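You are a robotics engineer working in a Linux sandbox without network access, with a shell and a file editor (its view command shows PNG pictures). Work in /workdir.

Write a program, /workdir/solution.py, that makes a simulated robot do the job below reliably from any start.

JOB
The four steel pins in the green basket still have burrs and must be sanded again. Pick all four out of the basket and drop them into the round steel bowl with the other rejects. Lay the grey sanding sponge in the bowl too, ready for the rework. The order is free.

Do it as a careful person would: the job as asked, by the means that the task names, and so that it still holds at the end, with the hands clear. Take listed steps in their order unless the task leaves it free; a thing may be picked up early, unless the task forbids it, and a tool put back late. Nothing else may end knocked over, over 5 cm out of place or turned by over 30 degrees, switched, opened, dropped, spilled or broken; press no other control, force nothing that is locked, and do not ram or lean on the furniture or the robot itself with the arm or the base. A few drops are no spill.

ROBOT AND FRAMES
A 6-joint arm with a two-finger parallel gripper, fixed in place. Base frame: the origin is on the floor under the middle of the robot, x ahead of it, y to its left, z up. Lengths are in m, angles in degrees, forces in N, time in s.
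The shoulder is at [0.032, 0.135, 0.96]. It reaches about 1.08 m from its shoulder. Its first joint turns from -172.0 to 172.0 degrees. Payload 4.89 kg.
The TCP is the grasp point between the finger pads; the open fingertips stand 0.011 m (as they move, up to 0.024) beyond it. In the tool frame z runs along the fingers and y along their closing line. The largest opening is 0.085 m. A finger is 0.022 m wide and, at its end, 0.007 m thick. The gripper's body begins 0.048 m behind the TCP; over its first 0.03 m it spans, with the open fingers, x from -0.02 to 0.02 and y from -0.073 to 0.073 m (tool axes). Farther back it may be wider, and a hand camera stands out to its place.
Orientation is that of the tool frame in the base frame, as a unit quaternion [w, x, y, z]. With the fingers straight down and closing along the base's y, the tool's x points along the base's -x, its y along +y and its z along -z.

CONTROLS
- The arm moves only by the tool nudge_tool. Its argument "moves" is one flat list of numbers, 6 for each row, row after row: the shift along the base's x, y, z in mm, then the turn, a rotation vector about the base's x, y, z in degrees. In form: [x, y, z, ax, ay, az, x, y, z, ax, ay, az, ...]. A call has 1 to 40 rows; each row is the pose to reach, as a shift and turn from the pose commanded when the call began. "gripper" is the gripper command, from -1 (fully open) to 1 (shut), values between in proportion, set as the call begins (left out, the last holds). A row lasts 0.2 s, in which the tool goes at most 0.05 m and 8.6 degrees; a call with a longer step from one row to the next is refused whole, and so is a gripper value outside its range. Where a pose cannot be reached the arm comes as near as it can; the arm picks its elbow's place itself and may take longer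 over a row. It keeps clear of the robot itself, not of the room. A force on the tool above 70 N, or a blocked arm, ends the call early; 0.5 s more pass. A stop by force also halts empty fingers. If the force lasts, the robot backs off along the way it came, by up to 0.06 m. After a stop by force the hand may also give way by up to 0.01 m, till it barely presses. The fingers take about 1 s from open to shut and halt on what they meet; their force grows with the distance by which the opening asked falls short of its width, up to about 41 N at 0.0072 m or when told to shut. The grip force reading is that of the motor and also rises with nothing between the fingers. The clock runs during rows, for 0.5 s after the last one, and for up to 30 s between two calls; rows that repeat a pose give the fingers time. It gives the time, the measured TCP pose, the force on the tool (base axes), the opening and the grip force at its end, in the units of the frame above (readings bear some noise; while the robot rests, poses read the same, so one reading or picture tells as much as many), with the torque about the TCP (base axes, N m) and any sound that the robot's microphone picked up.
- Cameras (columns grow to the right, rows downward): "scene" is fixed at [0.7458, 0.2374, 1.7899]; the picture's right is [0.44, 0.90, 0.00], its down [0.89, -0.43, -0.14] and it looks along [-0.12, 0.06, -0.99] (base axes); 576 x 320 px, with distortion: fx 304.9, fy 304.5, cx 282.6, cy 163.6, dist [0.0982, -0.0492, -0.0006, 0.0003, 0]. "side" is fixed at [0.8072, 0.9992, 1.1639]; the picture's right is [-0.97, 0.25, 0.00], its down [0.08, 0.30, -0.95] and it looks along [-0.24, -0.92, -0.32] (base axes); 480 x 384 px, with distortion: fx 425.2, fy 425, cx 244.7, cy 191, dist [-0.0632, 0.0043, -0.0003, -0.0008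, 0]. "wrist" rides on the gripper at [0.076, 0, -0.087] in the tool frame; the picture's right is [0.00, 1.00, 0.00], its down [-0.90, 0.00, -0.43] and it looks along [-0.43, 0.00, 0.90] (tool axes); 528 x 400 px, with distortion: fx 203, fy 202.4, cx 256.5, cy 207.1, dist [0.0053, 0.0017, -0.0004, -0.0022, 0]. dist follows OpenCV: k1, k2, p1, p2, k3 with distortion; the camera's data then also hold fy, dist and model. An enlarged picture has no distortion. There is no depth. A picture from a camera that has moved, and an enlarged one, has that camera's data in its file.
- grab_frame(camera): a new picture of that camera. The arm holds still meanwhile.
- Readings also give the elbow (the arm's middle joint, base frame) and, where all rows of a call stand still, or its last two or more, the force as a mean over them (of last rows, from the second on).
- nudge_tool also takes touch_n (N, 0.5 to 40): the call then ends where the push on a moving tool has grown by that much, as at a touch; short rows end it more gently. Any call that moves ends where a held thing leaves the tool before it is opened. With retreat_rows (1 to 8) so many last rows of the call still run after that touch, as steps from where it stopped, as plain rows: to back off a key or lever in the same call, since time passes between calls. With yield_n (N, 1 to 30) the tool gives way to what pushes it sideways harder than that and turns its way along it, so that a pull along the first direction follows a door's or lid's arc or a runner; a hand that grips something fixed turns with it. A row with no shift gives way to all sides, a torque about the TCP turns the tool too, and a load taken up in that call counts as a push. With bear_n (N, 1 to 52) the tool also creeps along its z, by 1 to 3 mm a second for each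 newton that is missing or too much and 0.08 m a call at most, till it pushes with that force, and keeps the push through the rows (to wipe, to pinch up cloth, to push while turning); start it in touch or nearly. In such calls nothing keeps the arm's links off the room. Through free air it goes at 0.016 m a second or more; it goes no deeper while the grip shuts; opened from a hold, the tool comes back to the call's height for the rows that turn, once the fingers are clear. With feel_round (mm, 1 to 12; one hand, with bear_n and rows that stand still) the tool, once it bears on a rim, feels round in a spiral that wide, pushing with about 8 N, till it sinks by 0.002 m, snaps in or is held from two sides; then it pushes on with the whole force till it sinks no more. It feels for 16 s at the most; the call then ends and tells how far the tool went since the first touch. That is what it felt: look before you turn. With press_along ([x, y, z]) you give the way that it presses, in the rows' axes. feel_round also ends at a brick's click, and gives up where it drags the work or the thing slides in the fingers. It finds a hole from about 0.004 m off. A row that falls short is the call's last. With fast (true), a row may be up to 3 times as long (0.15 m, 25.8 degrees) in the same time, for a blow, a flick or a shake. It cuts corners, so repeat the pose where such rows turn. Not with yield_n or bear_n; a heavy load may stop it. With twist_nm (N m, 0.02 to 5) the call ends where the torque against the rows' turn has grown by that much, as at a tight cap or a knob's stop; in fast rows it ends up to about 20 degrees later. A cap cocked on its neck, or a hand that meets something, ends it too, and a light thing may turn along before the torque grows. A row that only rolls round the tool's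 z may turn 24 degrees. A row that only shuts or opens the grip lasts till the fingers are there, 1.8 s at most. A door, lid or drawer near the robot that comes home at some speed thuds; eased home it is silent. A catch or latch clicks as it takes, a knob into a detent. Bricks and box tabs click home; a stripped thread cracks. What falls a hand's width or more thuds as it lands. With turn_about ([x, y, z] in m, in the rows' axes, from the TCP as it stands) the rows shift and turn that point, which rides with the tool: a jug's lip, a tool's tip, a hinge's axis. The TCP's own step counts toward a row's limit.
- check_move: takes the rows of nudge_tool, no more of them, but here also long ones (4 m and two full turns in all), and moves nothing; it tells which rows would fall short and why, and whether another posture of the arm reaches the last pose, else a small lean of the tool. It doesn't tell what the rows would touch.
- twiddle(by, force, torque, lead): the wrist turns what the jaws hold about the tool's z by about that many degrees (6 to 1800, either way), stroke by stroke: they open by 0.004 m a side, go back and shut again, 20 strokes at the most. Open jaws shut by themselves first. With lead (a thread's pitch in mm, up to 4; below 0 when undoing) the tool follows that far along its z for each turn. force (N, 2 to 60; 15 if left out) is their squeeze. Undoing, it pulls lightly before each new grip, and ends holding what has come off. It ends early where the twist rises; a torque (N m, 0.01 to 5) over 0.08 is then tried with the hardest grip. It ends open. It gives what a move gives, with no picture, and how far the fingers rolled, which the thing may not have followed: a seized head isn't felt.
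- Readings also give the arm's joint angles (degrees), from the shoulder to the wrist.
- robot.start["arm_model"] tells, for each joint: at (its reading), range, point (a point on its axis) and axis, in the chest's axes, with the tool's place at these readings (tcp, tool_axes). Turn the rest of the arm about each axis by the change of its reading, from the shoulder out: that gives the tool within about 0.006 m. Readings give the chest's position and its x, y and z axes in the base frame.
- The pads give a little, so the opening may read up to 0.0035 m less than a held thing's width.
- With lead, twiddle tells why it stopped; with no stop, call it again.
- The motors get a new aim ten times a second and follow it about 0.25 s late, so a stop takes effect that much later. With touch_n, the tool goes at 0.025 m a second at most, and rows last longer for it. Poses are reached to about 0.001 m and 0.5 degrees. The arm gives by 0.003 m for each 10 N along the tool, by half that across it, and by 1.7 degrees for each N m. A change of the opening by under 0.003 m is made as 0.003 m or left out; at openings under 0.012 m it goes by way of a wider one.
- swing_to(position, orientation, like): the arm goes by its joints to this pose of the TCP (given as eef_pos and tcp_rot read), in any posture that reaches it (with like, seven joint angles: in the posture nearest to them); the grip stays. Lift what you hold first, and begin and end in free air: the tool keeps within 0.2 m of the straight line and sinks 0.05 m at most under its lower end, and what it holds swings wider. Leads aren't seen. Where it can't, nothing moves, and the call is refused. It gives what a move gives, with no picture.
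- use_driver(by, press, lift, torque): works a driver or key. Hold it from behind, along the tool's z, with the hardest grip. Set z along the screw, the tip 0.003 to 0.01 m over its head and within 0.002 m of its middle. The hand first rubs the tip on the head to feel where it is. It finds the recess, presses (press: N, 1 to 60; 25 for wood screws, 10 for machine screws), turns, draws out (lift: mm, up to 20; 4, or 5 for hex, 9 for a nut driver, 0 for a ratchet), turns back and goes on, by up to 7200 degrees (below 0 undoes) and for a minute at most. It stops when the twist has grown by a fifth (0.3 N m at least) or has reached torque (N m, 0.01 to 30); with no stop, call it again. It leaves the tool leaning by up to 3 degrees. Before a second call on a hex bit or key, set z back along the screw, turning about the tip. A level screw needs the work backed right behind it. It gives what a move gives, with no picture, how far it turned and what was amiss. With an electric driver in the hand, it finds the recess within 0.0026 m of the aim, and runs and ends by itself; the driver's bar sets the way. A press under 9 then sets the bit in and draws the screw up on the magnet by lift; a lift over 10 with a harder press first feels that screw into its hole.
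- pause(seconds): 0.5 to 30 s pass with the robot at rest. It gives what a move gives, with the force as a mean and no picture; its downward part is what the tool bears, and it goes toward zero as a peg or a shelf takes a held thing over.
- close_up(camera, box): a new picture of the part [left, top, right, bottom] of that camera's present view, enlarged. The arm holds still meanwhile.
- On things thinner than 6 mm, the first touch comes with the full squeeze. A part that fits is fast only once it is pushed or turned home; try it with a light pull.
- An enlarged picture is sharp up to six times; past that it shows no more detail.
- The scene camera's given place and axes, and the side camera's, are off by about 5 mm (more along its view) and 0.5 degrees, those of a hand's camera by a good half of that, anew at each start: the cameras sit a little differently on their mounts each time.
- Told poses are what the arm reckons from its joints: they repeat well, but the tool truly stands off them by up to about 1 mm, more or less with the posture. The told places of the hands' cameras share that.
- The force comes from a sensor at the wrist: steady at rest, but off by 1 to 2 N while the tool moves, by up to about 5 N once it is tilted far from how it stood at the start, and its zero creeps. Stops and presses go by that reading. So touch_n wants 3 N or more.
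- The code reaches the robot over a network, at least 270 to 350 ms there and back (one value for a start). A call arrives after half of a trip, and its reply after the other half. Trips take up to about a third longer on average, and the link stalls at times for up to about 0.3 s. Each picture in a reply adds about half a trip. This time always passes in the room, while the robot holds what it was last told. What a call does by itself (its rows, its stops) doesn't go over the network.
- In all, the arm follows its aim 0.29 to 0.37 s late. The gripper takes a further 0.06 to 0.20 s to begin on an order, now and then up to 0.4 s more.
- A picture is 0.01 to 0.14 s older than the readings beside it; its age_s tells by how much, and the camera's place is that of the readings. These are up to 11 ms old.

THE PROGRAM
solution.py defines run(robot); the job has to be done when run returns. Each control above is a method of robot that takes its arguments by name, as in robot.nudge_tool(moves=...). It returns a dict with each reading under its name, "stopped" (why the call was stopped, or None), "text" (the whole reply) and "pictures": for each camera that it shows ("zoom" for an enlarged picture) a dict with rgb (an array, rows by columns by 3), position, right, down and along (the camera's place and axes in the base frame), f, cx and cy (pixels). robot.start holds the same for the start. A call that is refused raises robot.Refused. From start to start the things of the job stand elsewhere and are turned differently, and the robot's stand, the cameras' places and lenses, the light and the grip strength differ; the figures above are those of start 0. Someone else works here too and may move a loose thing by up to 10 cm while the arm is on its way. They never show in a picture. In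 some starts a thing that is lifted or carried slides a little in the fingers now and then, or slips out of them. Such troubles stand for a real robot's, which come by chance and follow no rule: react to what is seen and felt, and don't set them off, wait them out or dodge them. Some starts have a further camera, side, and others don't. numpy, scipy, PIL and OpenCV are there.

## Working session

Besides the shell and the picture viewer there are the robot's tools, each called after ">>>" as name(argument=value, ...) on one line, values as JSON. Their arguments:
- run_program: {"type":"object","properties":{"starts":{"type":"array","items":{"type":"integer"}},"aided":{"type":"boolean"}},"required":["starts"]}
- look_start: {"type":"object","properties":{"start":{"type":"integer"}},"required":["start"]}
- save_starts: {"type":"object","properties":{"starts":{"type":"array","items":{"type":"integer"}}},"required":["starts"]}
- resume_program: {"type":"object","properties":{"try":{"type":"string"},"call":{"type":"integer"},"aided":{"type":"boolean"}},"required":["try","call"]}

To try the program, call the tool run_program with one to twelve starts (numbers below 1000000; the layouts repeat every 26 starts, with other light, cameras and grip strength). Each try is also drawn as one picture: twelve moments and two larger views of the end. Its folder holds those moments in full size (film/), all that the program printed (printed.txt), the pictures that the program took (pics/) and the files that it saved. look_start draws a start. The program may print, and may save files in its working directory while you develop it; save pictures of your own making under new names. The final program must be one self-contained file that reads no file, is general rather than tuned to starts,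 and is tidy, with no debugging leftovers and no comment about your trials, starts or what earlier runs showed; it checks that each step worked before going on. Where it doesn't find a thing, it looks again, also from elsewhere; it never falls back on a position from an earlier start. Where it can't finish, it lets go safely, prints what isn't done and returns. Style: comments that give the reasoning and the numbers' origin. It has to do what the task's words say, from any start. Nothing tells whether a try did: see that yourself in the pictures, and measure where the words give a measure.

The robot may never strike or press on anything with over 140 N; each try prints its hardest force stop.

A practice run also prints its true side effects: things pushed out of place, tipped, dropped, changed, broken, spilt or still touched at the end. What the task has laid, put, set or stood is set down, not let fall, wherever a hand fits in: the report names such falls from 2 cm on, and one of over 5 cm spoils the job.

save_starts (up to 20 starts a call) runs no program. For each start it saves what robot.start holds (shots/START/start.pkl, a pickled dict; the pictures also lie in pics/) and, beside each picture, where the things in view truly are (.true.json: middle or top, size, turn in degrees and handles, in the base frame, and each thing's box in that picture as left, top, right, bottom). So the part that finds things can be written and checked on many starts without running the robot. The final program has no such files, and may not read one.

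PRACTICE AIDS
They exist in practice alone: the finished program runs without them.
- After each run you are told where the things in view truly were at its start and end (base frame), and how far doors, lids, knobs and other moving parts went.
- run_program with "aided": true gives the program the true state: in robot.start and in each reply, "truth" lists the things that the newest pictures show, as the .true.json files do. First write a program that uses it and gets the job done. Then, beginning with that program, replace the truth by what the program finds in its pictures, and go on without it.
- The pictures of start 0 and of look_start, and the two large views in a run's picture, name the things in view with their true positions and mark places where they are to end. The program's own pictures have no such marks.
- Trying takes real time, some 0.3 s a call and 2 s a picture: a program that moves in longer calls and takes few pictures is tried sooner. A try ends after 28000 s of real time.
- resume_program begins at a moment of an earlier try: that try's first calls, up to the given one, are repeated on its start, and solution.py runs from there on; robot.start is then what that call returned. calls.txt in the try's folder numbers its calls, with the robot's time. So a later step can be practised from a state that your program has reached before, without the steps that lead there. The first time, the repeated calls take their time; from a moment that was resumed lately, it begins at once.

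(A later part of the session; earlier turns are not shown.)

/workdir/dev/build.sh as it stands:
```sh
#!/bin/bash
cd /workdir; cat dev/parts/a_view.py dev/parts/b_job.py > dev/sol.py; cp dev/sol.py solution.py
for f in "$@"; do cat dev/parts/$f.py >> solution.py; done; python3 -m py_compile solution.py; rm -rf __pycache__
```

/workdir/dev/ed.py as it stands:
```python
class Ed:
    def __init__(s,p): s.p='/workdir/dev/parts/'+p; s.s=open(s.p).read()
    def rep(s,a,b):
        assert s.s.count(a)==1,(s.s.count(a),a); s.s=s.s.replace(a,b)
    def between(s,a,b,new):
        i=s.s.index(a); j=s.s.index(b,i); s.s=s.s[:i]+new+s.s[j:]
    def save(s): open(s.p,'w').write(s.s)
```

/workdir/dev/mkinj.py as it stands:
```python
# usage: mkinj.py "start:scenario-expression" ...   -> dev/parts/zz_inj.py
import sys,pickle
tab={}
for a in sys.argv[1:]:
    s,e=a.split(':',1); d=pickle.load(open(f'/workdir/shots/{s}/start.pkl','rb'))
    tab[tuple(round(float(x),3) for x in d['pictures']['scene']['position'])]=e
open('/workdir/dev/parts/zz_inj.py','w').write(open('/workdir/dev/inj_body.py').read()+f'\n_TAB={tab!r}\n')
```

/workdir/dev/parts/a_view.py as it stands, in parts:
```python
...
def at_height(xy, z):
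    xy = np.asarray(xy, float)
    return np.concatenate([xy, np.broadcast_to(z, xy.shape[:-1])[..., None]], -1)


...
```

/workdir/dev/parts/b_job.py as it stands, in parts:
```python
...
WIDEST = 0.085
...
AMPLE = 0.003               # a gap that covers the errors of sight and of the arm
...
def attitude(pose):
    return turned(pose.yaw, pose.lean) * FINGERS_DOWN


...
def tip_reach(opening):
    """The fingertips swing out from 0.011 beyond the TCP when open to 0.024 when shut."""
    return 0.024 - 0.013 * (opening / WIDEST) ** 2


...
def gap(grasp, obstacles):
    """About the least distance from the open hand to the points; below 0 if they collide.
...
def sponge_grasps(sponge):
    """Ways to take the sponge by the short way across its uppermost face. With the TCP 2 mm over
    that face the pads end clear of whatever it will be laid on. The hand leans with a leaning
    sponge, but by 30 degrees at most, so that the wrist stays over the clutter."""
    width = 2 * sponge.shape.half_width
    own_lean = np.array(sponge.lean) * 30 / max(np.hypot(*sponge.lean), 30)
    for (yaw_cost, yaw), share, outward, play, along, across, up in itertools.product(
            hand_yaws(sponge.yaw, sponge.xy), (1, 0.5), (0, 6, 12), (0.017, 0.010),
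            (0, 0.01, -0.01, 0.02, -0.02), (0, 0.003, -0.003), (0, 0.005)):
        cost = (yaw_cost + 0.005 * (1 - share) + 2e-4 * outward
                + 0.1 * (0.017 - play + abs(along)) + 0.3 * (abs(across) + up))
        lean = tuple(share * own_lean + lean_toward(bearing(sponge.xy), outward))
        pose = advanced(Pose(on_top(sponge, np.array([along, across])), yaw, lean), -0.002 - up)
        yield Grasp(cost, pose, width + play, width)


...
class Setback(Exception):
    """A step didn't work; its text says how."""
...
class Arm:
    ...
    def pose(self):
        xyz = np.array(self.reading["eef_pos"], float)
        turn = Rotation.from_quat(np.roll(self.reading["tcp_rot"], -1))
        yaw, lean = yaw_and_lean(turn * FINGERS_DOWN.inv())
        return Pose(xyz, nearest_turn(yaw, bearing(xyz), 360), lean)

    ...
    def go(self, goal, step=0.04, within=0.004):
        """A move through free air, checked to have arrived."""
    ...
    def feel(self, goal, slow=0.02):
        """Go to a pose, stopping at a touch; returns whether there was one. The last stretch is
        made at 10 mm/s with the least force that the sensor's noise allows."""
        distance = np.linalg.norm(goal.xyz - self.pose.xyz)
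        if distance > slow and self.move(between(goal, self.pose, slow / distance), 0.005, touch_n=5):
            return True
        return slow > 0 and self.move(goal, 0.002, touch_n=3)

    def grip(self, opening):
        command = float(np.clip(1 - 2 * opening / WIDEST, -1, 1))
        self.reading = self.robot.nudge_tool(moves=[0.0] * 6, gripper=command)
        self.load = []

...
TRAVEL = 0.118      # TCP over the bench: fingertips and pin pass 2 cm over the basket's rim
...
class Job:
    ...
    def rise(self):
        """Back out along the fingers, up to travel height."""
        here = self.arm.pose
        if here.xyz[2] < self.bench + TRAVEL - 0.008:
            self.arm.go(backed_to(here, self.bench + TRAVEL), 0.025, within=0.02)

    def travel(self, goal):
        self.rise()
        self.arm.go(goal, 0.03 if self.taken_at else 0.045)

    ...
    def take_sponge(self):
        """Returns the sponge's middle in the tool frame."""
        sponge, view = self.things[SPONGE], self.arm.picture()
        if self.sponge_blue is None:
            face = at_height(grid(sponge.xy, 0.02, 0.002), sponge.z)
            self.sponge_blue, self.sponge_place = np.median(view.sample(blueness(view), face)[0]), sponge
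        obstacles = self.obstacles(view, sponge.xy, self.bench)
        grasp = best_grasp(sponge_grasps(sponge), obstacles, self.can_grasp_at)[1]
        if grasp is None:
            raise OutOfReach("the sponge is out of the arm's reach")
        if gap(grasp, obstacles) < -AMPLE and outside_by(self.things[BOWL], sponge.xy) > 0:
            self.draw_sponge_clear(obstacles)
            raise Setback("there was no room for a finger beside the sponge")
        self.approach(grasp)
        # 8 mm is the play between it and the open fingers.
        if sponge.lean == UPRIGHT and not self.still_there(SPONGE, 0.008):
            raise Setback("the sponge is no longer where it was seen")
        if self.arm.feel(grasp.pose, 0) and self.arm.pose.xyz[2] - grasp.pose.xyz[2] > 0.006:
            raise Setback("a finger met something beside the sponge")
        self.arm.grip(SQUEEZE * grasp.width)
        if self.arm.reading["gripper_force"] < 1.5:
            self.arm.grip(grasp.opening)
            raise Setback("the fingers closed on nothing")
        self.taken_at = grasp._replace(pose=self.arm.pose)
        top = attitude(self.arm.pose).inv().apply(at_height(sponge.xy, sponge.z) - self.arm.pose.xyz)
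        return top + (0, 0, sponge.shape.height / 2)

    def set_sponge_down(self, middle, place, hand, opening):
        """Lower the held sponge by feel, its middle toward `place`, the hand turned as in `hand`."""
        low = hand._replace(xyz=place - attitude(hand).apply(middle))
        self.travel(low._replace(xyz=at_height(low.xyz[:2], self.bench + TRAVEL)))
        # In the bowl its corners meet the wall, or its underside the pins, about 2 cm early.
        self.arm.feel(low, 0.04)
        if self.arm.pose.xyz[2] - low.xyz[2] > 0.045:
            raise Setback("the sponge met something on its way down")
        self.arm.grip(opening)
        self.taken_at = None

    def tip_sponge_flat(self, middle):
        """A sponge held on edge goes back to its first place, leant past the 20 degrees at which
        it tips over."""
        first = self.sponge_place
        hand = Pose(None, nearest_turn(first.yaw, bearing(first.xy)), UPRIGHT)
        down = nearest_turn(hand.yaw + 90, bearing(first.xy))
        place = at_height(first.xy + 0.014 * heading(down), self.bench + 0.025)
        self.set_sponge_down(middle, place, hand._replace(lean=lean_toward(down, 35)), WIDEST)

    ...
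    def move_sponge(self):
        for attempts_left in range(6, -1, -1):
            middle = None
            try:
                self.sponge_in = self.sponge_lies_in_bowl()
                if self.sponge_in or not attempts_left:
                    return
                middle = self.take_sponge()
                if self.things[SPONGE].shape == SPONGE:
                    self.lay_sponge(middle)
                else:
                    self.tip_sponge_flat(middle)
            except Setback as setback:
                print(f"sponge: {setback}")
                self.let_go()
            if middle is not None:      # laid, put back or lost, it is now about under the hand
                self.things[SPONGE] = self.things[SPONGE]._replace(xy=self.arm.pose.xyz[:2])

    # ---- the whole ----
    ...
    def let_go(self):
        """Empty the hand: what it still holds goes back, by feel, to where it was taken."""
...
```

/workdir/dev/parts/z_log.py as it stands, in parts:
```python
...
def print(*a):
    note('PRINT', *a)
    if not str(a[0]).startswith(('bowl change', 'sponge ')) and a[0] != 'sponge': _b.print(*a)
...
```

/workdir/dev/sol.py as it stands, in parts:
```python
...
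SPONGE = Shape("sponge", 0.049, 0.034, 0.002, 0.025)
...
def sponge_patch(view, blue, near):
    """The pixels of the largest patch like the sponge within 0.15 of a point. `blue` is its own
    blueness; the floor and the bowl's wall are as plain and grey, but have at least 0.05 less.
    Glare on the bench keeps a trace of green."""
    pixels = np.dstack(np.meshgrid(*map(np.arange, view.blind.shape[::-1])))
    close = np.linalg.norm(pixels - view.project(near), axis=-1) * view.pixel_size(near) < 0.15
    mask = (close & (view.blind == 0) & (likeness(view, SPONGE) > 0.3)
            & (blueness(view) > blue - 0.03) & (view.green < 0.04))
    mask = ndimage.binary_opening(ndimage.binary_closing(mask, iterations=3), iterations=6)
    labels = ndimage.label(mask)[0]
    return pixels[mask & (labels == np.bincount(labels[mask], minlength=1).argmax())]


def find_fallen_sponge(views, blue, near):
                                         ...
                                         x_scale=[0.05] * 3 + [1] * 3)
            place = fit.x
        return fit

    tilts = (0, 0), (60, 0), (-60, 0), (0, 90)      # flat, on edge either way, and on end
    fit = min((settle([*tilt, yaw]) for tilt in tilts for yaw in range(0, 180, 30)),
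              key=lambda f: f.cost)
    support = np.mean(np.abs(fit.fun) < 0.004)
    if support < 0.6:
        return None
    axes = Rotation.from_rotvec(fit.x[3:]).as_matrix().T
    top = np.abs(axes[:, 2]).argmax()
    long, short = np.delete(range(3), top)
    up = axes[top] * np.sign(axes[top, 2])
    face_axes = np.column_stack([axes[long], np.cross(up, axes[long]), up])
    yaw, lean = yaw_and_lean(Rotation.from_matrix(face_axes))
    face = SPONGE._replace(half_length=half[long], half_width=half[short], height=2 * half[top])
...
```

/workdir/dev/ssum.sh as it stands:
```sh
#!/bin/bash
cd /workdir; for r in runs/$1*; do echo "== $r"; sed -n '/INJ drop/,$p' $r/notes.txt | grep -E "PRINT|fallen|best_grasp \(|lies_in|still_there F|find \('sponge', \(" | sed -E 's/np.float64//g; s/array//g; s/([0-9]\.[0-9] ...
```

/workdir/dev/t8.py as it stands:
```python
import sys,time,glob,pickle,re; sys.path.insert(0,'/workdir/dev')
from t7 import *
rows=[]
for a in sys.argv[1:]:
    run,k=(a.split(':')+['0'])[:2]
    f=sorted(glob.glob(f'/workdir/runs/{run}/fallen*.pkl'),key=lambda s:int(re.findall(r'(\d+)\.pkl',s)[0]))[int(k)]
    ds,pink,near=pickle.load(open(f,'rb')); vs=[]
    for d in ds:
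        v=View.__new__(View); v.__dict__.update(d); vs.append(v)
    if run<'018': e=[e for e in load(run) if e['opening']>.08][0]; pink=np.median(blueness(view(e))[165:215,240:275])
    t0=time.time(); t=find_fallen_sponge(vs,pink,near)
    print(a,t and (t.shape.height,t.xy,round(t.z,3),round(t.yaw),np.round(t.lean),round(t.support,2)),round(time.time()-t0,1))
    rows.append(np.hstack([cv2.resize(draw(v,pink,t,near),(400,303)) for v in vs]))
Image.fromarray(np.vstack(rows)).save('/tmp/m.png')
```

View /tmp/m.png

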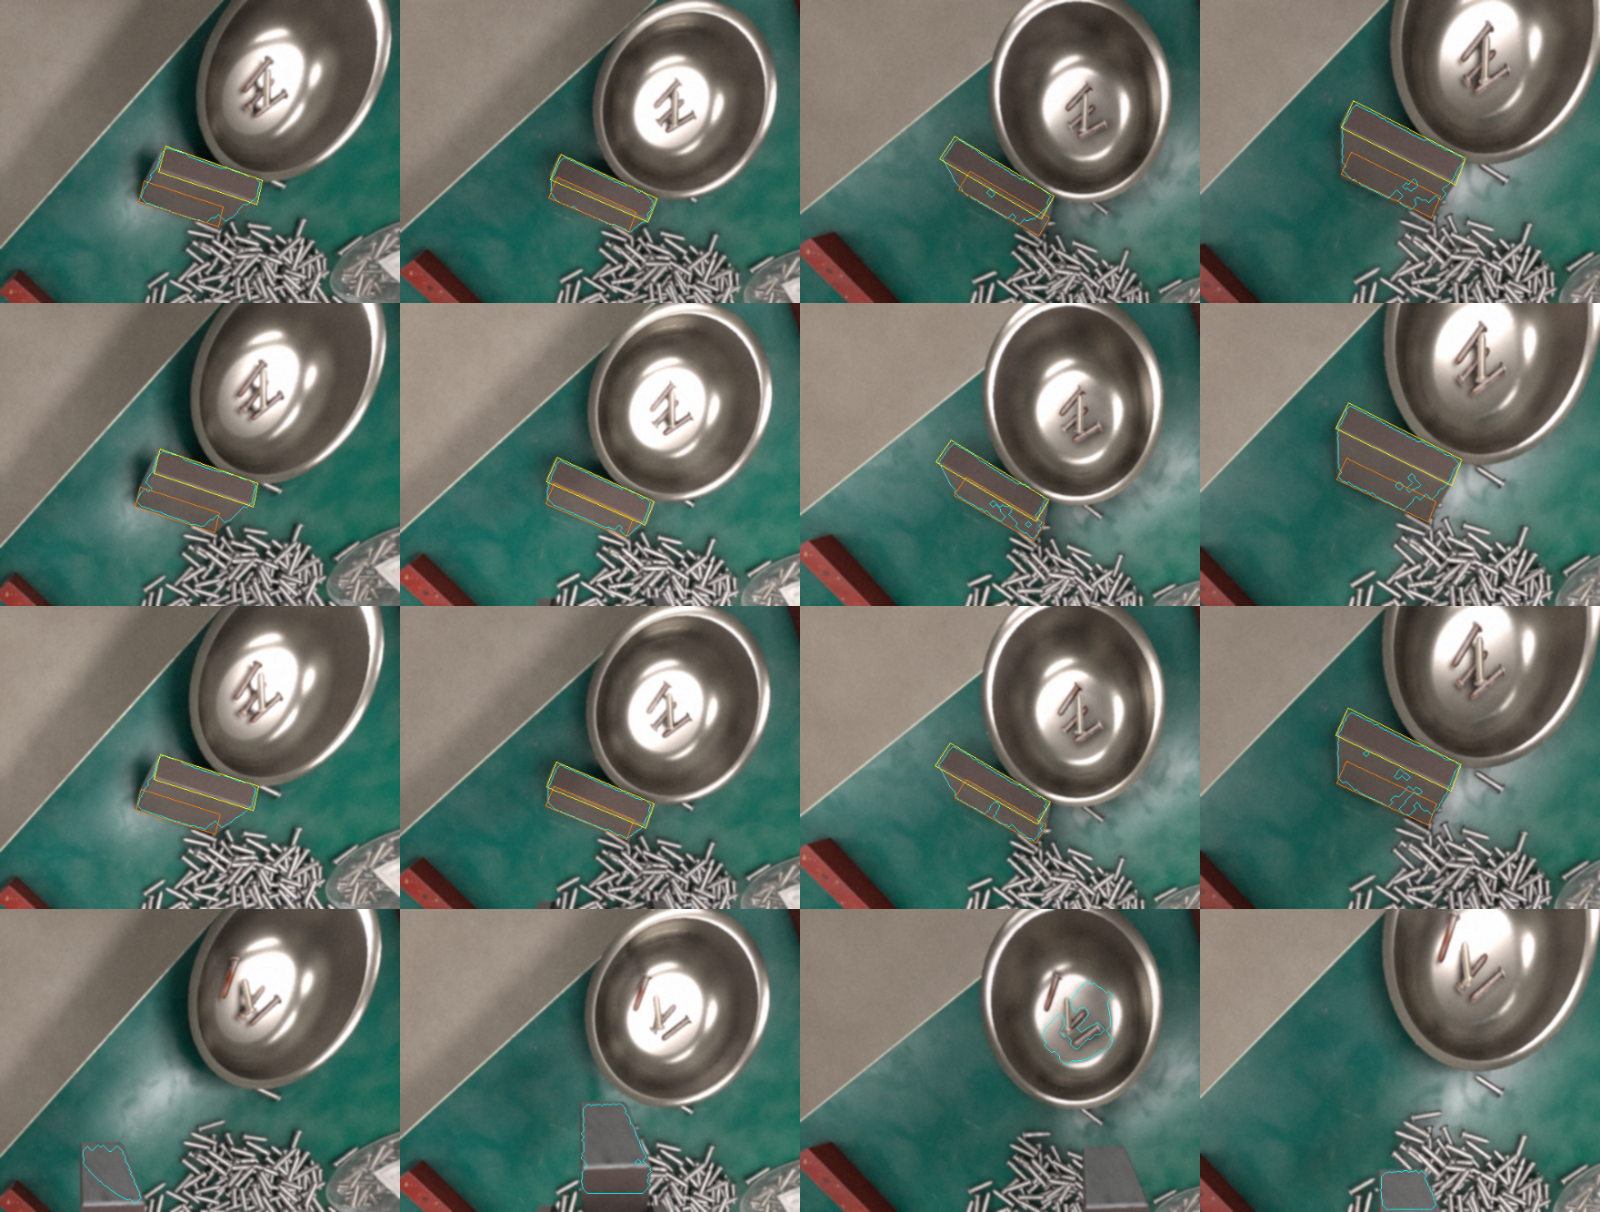

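```bash
cd /workdir/dev && cat > /tmp/e.py <<'E'
import sys; sys.path.insert(0,'/workdir/dev')
from ed import Ed
e=Ed('b_job.py')
e.rep("if gap(grasp, obstacles) < -AMPLE and outside_by","if gap(grasp, obstacles) < 0 and outside_by")
e.rep('''        if self.arm.feel(grasp.pose, 0) and self.arm.pose.xyz[2] - grasp.pose.xyz[2] > 0.006:
            raise Setback("a finger met something beside the sponge")
''','''        self.arm.feel(grasp.pose, 0)
        top = attitude(self.arm.pose).inv().apply(at_height(sponge.xy, sponge.z) - self.arm.pose.xyz)
        if tip_reach(grasp.width) - top[2] < 0.006:     # less of the pads wouldn't hold it
            raise Setback("a finger met something beside the sponge")
''')
e.rep('''        top = attitude(self.arm.pose).inv().apply(at_height(sponge.xy, sponge.z) - self.arm.pose.xyz)
        return top + (0, 0''','''        return top + (0, 0''')
e.rep('''                print(f"sponge: {setback}")
                self.let_go()
''','''                print(f"sponge: {setback}")
                self.let_go()
                self.rise()
                self.arm.grip(WIDEST)       # or it might stay jammed askew between the fingers
''')
e.rep("(0, 0.01, -0.01, 0.02, -0.02), (0, 0.003, -0.003), (0, 0.005)):","(0, 0.015, -0.015, 0.03, -0.03), (0, 0.003, -0.003), (0, 0.005)):")
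e.save()
E
python3 /tmp/e.py && python3 mkinj.py "10:one_pin(),slip('sponge',1,0.58)" "20:one_pin(),slip('sponge',1,0.56)" "21:one_pin(),slip('sponge',1,0.66)" "22:one_pin(),slip('sponge',1,0.79)" && ./build.sh z_log zz_inj
```

```text
(no output)
```

>>> run_program(starts=[10,20,21,22], aided=true)

```text
start 10: the program ran to its end; ended at 221 s after 125 calls; force stops 0; side effects: none; picture: runs/020_start10/film.png
truly, at the start (base frame, m): finished pin middle [0.674, 0.448, 0.787], turned 53.0 degrees; steel bowl middle [0.725, 0.173, 0.809], turned -45.0 degrees; finished pin middle [0.674, 0.48, 0.787], turned -104.0 degrees; finished pin middle [0.633, 0.506, 0.787], turned 30.0 degrees; finished pin middle [0.648, 0.531, 0.787], turned -47.0 degrees; sanding sponge middle [0.903, 0.023, 0.793]; on-off key middle [0.297, 0.606, 0.817], slid to -0.0 (shut 0.0, open 0.002); tare key middle [0.267, 0.627, 0.817], slid to -0.0 (shut 0.0, open 0.002); parts scale middle [0.286, 0.692, 0.802], turned -35.0 degrees; green basket middle [0.655, 0.493, 0.817], turned -51.0 degrees
truly, at the end (base frame, m): finished pin middle [0.674, 0.448, 0.787], turned 53.0 degrees; steel bowl middle [0.725, 0.173, 0.809], turned -45.0 degrees; finished pin middle [0.725, 0.175, 0.795], turned -169.0 degrees; finished pin middle [0.633, 0.506, 0.787], turned 30.0 degrees; finished pin middle [0.648, 0.531, 0.787], turned -47.0 degrees; sanding sponge middle [0.725, 0.174, 0.814]; rejected pin middle [0.712, 0.164, 0.788], turned -36.0 degrees; rejected pin middle [0.726, 0.172, 0.788], turned 140.0 degrees; rough pin middle [0.806, 0.206, 0.784], turned -111.0 degrees; rough pin middle [0.844, 0.15, 0.784], turned 108.0 degrees; rough pin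 middle [0.859, 0.141, 0.788], turned -108.0 degrees; rough pin middle [0.859, 0.205, 0.784], turned 81.0 degrees; rough pin middle [0.865, 0.178, 0.784], turned 36.0 degrees; rough pin middle [0.87, 0.158, 0.784], turned 13.0 degrees; rough pin middle [0.868, 0.135, 0.784], turned -101.0 degrees; rough pin middle [0.874, 0.19, 0.793], turned 75.0 degrees
truly, parts that move: on-off key slides from 0 (shut) to 2 (open) mm: -0 at the start, -0 to -0 on the way, -0 at the end; tare key slides from 0 (shut) to 2 (open) mm: -0 at the start, -0 to -0 on the way, -0 at the end
INJECTED: one_pin(),slip('sponge',1,0.58)
sponge: injected
done: the pins and the sponge are in the bowl

start 20: the program ran to its end; ended at 201 s after 124 calls; force stops 0; side effects: none; picture: runs/020_start20/film.png
truly, at the start (base frame, m): finished pin middle [0.639, 0.554, 0.787], turned 53.0 degrees; steel bowl middle [0.689, 0.279, 0.809], turned -45.0 degrees; finished pin middle [0.639, 0.586, 0.787], turned -104.0 degrees; finished pin middle [0.598, 0.612, 0.787], turned 30.0 degrees; finished pin middle [0.612, 0.637, 0.787], turned -47.0 degrees; sanding sponge middle [0.868, 0.129, 0.793]; on-off key middle [0.262, 0.712, 0.817], slid to -0.0 (shut 0.0, open 0.002); tare key middle [0.231, 0.733, 0.817], slid to -0.0 (shut 0.0, open 0.002); parts scale middle [0.251, 0.798, 0.802], turned -35.0 degrees
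truly, at the end (base frame, m): finished pin middle [0.639, 0.554, 0.787], turned 53.0 degrees; steel bowl middle [0.689, 0.279, 0.809], turned -45.0 degrees; finished pin middle [0.688, 0.278, 0.796], turned -159.0 degrees; finished pin middle [0.598, 0.612, 0.787], turned 30.0 degrees; finished pin middle [0.612, 0.637, 0.787], turned -47.0 degrees; sanding sponge middle [0.69, 0.28, 0.814]; rough pin middle [0.771, 0.312, 0.784], turned -111.0 degrees; rough pin middle [0.808, 0.255, 0.784], turned 107.0 degrees; rough pin middle [0.823, 0.248, 0.788], turned -108.0 degrees; rough pin middle [0.833, 0.241, 0.784], turned -101.0 degrees; rough pin middle [0.83, 0.285, 0.784], turned 36.0 degrees; rough pin middle [0.834, 0.264, 0.784], turned 13.0 degrees; rough pin middle [0.823, 0.311, 0.784], turned 81.0 degrees; rough pin middle [0.839, 0.296, 0.793], turned 75.0 degrees; rough pin middle [0.847, 0.269, 0.795], turned -120.0 degrees; rough pin middle [0.841, 0.282, 0.784], turned 45.0 degrees
truly, parts that move: on-off key slides from 0 (shut) to 2 (open) mm: -0 at the start, -0 to -0 on the way, -0 at the end; tare key slides from 0 (shut) to 2 (open) mm: -0 at the start, -0 to -0 on the way, -0 at the end
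INJECTED: one_pin(),slip('sponge',1,0.56)
sponge: injected
done: the pins and the sponge are in the bowl

start 21: the program ran to its end; ended at 176 s after 106 calls; force stops 0; side effects: none; picture: runs/020_start21/film.png
truly, at the start (base frame, m): finished pin middle [0.639, 0.484, 0.787], turned 53.0 degrees; steel bowl middle [0.689, 0.209, 0.809], turned -45.0 degrees; finished pin middle [0.639, 0.515, 0.787], turned -104.0 degrees; finished pin middle [0.597, 0.541, 0.787], turned 30.0 degrees; finished pin middle [0.612, 0.566, 0.787], turned -47.0 degrees; sanding sponge middle [0.868, 0.059, 0.793]
truly, at the end (base frame, m): finished pin middle [0.639, 0.484, 0.787], turned 53.0 degrees; steel bowl middle [0.689, 0.209, 0.809], turned -45.0 degrees; finished pin middle [0.639, 0.515, 0.787], turned -104.0 degrees; finished pin middle [0.691, 0.215, 0.794], turned 13.0 degrees; finished pin middle [0.612, 0.566, 0.787], turned -47.0 degrees; sanding sponge middle [0.69, 0.211, 0.814]; rough pin middle [0.771, 0.241, 0.784], turned -111.0 degrees; rough pin middle [0.808, 0.185, 0.784], turned 107.0 degrees; rough pin middle [0.824, 0.177, 0.788], turned -111.0 degrees; rough pin middle [0.833, 0.171, 0.784], turned -101.0 degrees; rough pin middle [0.83, 0.214, 0.784], turned 36.0 degrees; rough pin middle [0.834, 0.193, 0.784], turned 13.0 degrees; rough pin middle [0.823, 0.241, 0.784], turned 81.0 degrees; rough pin middle [0.839, 0.226, 0.793], turned 75.0 degrees; rough pin middle [0.846, 0.198, 0.795], turned -120.0 degrees; rough pin middle [0.841, 0.211, 0.784], turned 45.0 degrees
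truly, parts that move: on-off key slides from 0 (shut) to 2 (open) mm: -0 at the start, -0 to -0 on the way, -0 at the end
INJECTED: one_pin(),slip('sponge',1,0.66)
sponge: injected
done: the pins and the sponge are in the bowl

start 22: the program ran to its end; ended at 283 s after 199 calls; force stops 0; side effects: none; picture: runs/020_start22/film.png
truly, at the start (base frame, m): finished pin middle [0.71, 0.554, 0.787], turned 53.0 degrees; steel bowl middle [0.76, 0.279, 0.809], turned -45.0 degrees; finished pin middle [0.71, 0.586, 0.787], turned -104.0 degrees; finished pin middle [0.668, 0.612, 0.787], turned 30.0 degrees; finished pin middle [0.683, 0.637, 0.787], turned -47.0 degrees; sanding sponge middle [0.938, 0.129, 0.793]; rejected pin middle [0.748, 0.271, 0.788], turned -37.0 degrees; rejected pin middle [0.761, 0.278, 0.788], turned 140.0 degrees
truly, at the end (base frame, m): finished pin middle [0.71, 0.554, 0.787], turned 53.0 degrees; steel bowl middle [0.812, 0.266, 0.811], turned -67.0 degrees; finished pin middle [0.82, 0.249, 0.789], turned 136.0 degrees; finished pin middle [0.668, 0.612, 0.787], turned 30.0 degrees; finished pin middle [0.683, 0.637, 0.787], turned -47.0 degrees; sanding sponge middle [0.812, 0.265, 0.815]; rough pin middle [0.894, 0.248, 0.788], turned -108.0 degrees
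truly, parts that move: on-off key slides from 0 (shut) to 2 (open) mm: -0 at the start, -0 to -0 on the way, -0 at the end
INJECTED: one_pin(),slip('sponge',1,0.79)
sponge: injected
sponge: the fingers closed on nothing
sponge: the fingers closed on nothing
done: the pins and the sponge are in the bowl
```

```bash
cd /workdir && sed -n '/INJ drop/,$p' runs/020_start22/notes.txt | grep -E "PRINT|fallen|best_grasp \(|touch_n|gripper|'bowl'|still|ound" | sed -E 's/np.float64//g; s/array//g; s/([0-9]\.[0-9]{4})[0-9]+/\1/g; s/: the force on.*//' | cut -c1-150 | head -40; python3 dev/t8.py 020_start22 020_start22:1 020_start22:2
```

```text
67 103.2 1 {'gripper': -1} [0.7973, 0.2472, 0.899] [0.1, -0.2, -0.6] 0.0846 0.0  []
68 104.9 1 {'gripper': -0.2235} [0.7973, 0.2472, 0.8991] [-0.2, -0.5, -0.7] 0.0519 0.0  []
PRINT sponge: injected
70 109.0 1 {'gripper': -1.0} [0.7973, 0.2472, 0.8991] [-0.4, -0.1, -0.9] 0.0846 0.0  []
71 110.2 1 {'gripper': -1.0} [0.7973, 0.2472, 0.8991] [-0.4, 0.0, -0.5] 0.0846 0.1  []
   find_fallen_sponge ((0.098), ([0.7755, 0.2775]), -109, (0.8908), (0.65), ([ 11., -13.]))
   find ('bowl', (([0.7605, 0.2787]), 0, (0.8352), (0.91)))
   best_grasp (0.003, 0.0, ([0.775 , 0.2771, 0.8927]), 71, ([ 11.4161, -13.0705]), (0.042))
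97 136.6 1 {'gripper': 0.0117} [0.7738, 0.276, 0.899] [-0.1, 0.7, 0.0] 0.0425 0.2  []
98 138.5 5 {'touch_n': 5} [0.7748, 0.2773, 0.8921] [-0.6, 0.2, -0.4] 0.0425 0.1  []
99 140.3 1 {'gripper': 0.5529} [0.7748, 0.2773, 0.8922] [-0.3, 0.5, 0.0] 0.0179 1.0  []
100 141.8 1 {'gripper': 0.0117} [0.7748, 0.2772, 0.8922] [-0.4, 0.5, -0.1] 0.0421 0.0  []
PRINT sponge: the fingers closed on nothing
101 143.6 1 {'gripper': -1.0} [0.7748, 0.2772, 0.8922] [-0.2, 0.5, 0.1] 0.085 0.1  []
   find_fallen_sponge ((0.098), ([0.7724, 0.28  ]), -106, (0.8937), (0.63), ([  8., -17.]))
   find ('bowl', (([0.7606, 0.2788]), 0, (0.8355), (0.85)))
   best_grasp (0.003, 0.0, ([0.7718, 0.2797, 0.8956]), 74, ([  8.112 , -16.9969]), (0.042))
127 169.7 1 {'gripper': 0.0117} [0.7712, 0.2794, 0.899] [-0.3, 0.4, 0.0] 0.0421 0.0  []
128 171.5 4 {'touch_n': 5} [0.771, 0.2795, 0.8956] [-0.2, 1.1, 0.0] 0.0421 0.1  []
129 173.2 1 {'gripper': 0.5529} [0.771, 0.2794, 0.8957] [-0.1, 0.9, 0.1] 0.0191 1.0  []
130 174.8 1 {'gripper': 0.0117} [0.771, 0.2794, 0.8957] [-0.6, 1.0, -0.4] 0.0425 0.1  []
PRINT sponge: the fingers closed on nothing
131 176.5 1 {'gripper': -1.0} [0.771, 0.2794, 0.8957] [-0.6, 0.9, -0.3] 0.0846 0.0  []
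   find_fallen_sponge ((0.068), ([0.7821, 0.2862]), 65, (0.8641), (0.65), ([-23.,   7.]))
   find ('bowl', (([0.7606, 0.2786]), 0, (0.8353), (0.83)))
   best_grasp (0.003, 0.0, ([0.7823, 0.287 , 0.8659]), 65, ([-23.163 ,   6.5474]), (0.042))
156 202.9 1 {'gripper': 0.0117} [0.788, 0.3019, 0.8998] [0.3, -0.4, 0.3] 0.0425 0.1  []
157 206.1 11 {'touch_n': 5} [0.7828, 0.2874, 0.8659] [0.5, -0.5, -0.4] 0.0425 0.0  []
158 208.5 1 {'gripper': 0.5529} [0.7827, 0.2876, 0.866] [0.5, -0.3, 0.2] 0.0187 4.6  []
161 216.2 8 {'touch_n': 5} [0.9321, 0.132, 0.8758] [0.2, 0.3, 0.9] 0.0187 5.0  []
162 221.7 23 {'touch_n': 3} [0.9322, 0.1318, 0.8368] [-1.4, 0.1, 2.5] 0.0191 5.2  []
163 223.7 1 {'gripper': -1.0} [0.9319, 0.1319, 0.8361] [-0.6, 0.4, -0.7] 0.085 0.1  []
   best_grasp (0.003, 0.0, ([0.9259, 0.1291, 0.8086]), 73, ([0., 0.]), 0.085)
   still_there True
175 242.0 22 {'touch_n': 5} [0.9258, 0.1286, 0.8084] [0.0, 0.2, -1.1] 0.085 0.0  []
176 244.9 1 {'gripper': -0.2159} [0.9261, 0.1287, 0.8105] [-0.3, -0.1, 3.2] 0.0507 5.2  []
   still_there False
   find ('bowl', (([0.8112, 0.2651]), 0, (0.8357), (1.0)))
   find ('bowl', (([0.8121, 0.2662]), 0, (0.8375), (1.0)))
   still_there True
020_start22 (np.float64(0.098), array([0.775, 0.277]), np.float64(0.891), -109, array([ 11., -13.]), np.float64(0.65)) 1.8
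020_start22:1 (np.float64(0.098), array([0.772, 0.28 ]), np.float64(0.894), -106, array([  8., -17.]), np.float64(0.63)) 1.4
020_start22:2 (np.float64(0.068), array([0.782, 0.286]), np.float64(0.864), 65, array([-23.,   7.]), np.float64(0.65)) 1.7
```

View /tmp/m.png

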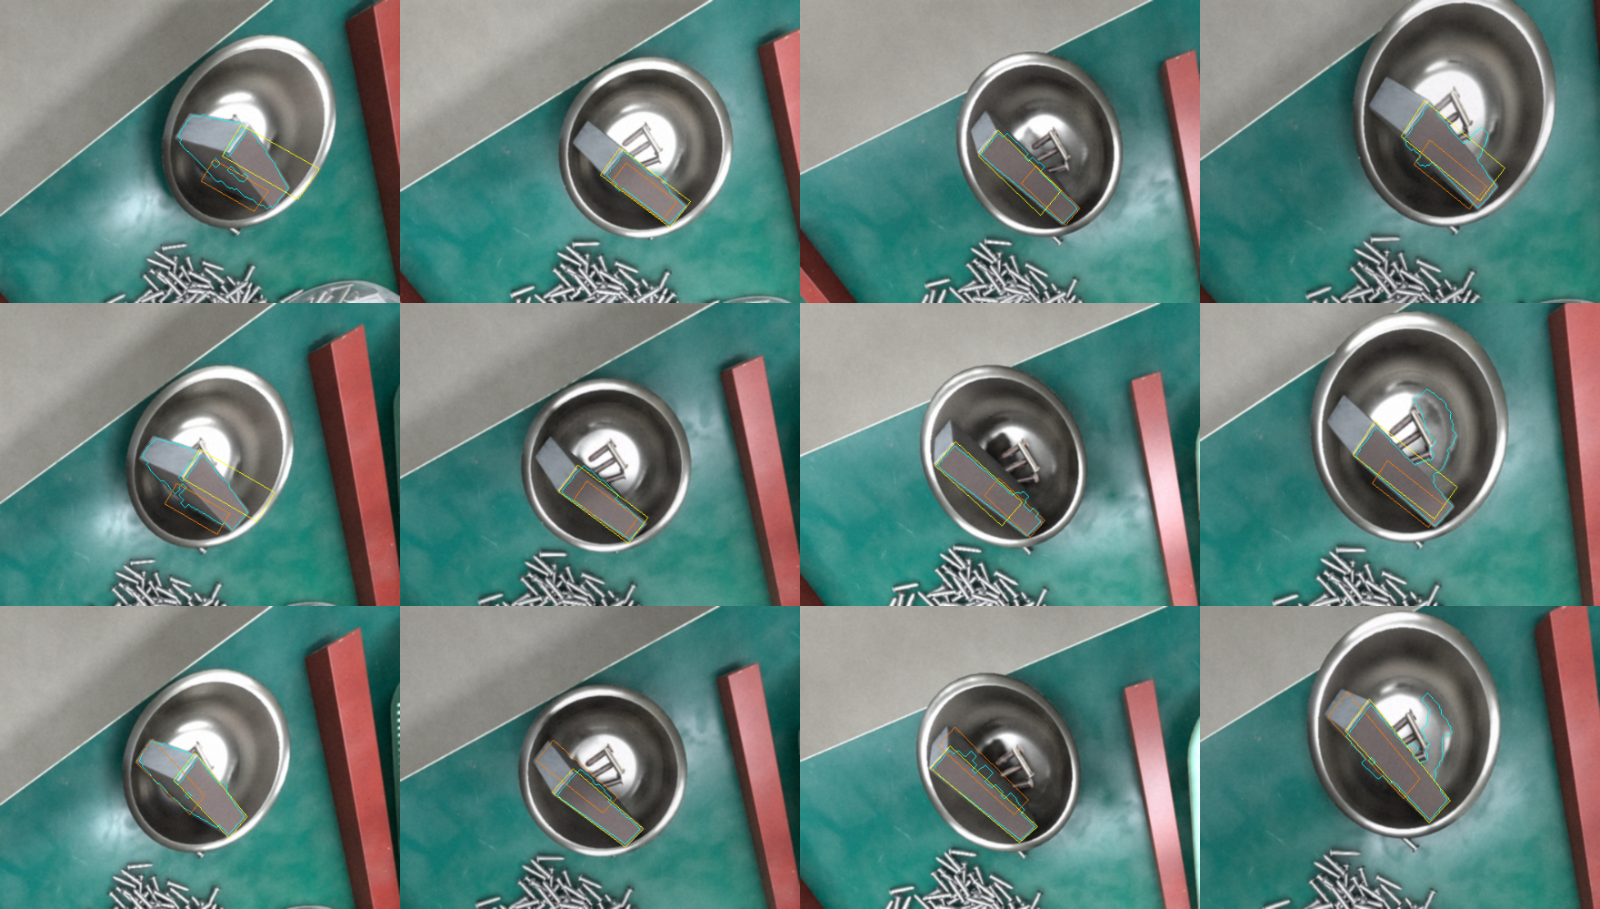

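```bash
cd /workdir/dev && cat > /tmp/e.py <<'E'
import sys; sys.path.insert(0,'/workdir/dev')
from ed import Ed
e=Ed('b_job.py')
e.rep("self.travel(low._replace(xyz=at_height(low.xyz[:2], self.bench + TRAVEL)))","self.arm.go(low._replace(xyz=at_height(low.xyz[:2], self.arm.pose.xyz[2])), 0.03)")
e.rep('''        first = self.sponge_place
''','''        first, here = self.sponge_place, self.arm.pose
        # It hangs up to its full length under the hand, and has to pass over the bowl's rim.
        over = self.bench + TRAVEL + 2 * SPONGE.half_length - SPONGE.height
        self.arm.go(here._replace(xyz=at_height(here.xyz[:2], over)), 0.025)
''')
e.save()
E
python3 /tmp/e.py && ./build.sh && sed -i 's/if support < 0.6:/if support < 0.0:/; s/binary_closing(mask, iterations=3), iterations=6)/binary_closing(ndimage.binary_opening(mask,iterations=BIAS), iterations=GG), iterations=6)/' sol.py && sed -i "s/^ps=.*/names+=['020_start22','020_start22:1','020_start22:2']; ps=[(3,1),(5,1),(6,3),(8,4)]/" t10.py && OMP_NUM_THREADS=1 python3 t10.py
```

```text
[(3, 1), (5, 1), (6, 3), (8, 4)]
018_start10    68 0.817 0.110 0.817 L27 s0.86 | 68 0.817 0.110 0.817 L28 s0.93 | 68 0.817 0.110 0.817 L27 s0.85 | 68 0.817 0.110 0.817 L27 s0.83
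018_start10:1  25 0.822 0.117 0.797 L 6 s0.78 | 25 0.822 0.117 0.797 L 6 s0.78 | 25 0.824 0.116 0.793 L 0 s0.69 | 25 0.823 0.117 0.796 L 4 s0.76
018_start12    25 0.776 0.147 0.795 L 0 s0.82 | 25 0.776 0.147 0.795 L 0 s0.82 | 25 0.776 0.147 0.795 L 0 s0.78 | 25 0.776 0.147 0.795 L 2 s0.78
018_start12:1  25 0.775 0.148 0.796 L 3 s0.80 | 25 0.776 0.147 0.795 L 0 s0.79 | 25 0.776 0.147 0.795 L 1 s0.81 | 25 0.776 0.147 0.795 L 1 s0.81
018_start13    68 0.850 0.226 0.817 L18 s0.91 | 68 0.850 0.226 0.817 L18 s0.92 | 68 0.850 0.226 0.817 L17 s0.93 | 68 0.850 0.226 0.817 L17 s0.93
018_start14    68 0.746 0.229 0.836 L36 s0.84 | 68 0.746 0.228 0.836 L36 s0.94 | 68 0.747 0.229 0.835 L36 s0.92 | 68 0.747 0.228 0.835 L35 s0.87
018_start9     68 0.721 0.220 0.824 L38 s0.95 | 68 0.721 0.220 0.824 L38 s0.89 | 68 0.721 0.220 0.824 L38 s0.92 | 68 0.721 0.220 0.823 L39 s0.91
017_start12    25 0.786 0.136 0.798 L 4 s0.78 | 25 0.786 0.136 0.798 L 4 s0.78 | 25 0.787 0.135 0.809 L30 s0.78 | 25 0.787 0.135 0.809 L29 s0.79
017_start13    25 0.879 0.228 0.800 L12 s0.75 | 25 0.879 0.228 0.800 L12 s0.75 | 25 0.879 0.227 0.800 L12 s0.74 | 25 0.879 0.227 0.800 L12 s0.74
017_start14    68 0.749 0.230 0.837 L33 s0.69 | 68 0.749 0.230 0.838 L34 s0.82 | 68 0.749 0.230 0.837 L34 s0.83 | 68 0.749 0.230 0.836 L32 s0.69
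017_start9     68 0.734 0.226 0.825 L45 s0.94 | 25 0.734 0.227 0.825 L45 s0.92 | 68 0.735 0.226 0.825 L45 s0.94 | 68 0.735 0.226 0.824 L44 s0.96
017_start9:4   25 0.722 0.253 0.814 L27 s0.76 | 25 0.722 0.253 0.814 L27 s0.75 | 25 0.722 0.253 0.814 L32 s0.81 | 25 0.722 0.254 0.813 L28 s0.77
020_start22    98 0.787 0.287 0.844 L17 s0.67 | 68 0.779 0.272 0.838 L30 s0.84 | 68 0.779 0.272 0.837 L29 s0.94 | 68 0.779 0.272 0.836 L28 s0.92
020_start22:1  98 0.785 0.291 0.850 L19 s0.66 | 68 0.779 0.272 0.837 L30 s0.92 | 68 0.779 0.273 0.836 L29 s0.90 | 68 0.779 0.273 0.835 L27 s0.84
020_start22:2  98 0.784 0.289 0.849 L17 s0.67 | 68 0.779 0.272 0.837 L29 s0.92 | 68 0.779 0.272 0.837 L28 s0.84 | 68 0.779 0.272 0.836 L28 s0.83
```

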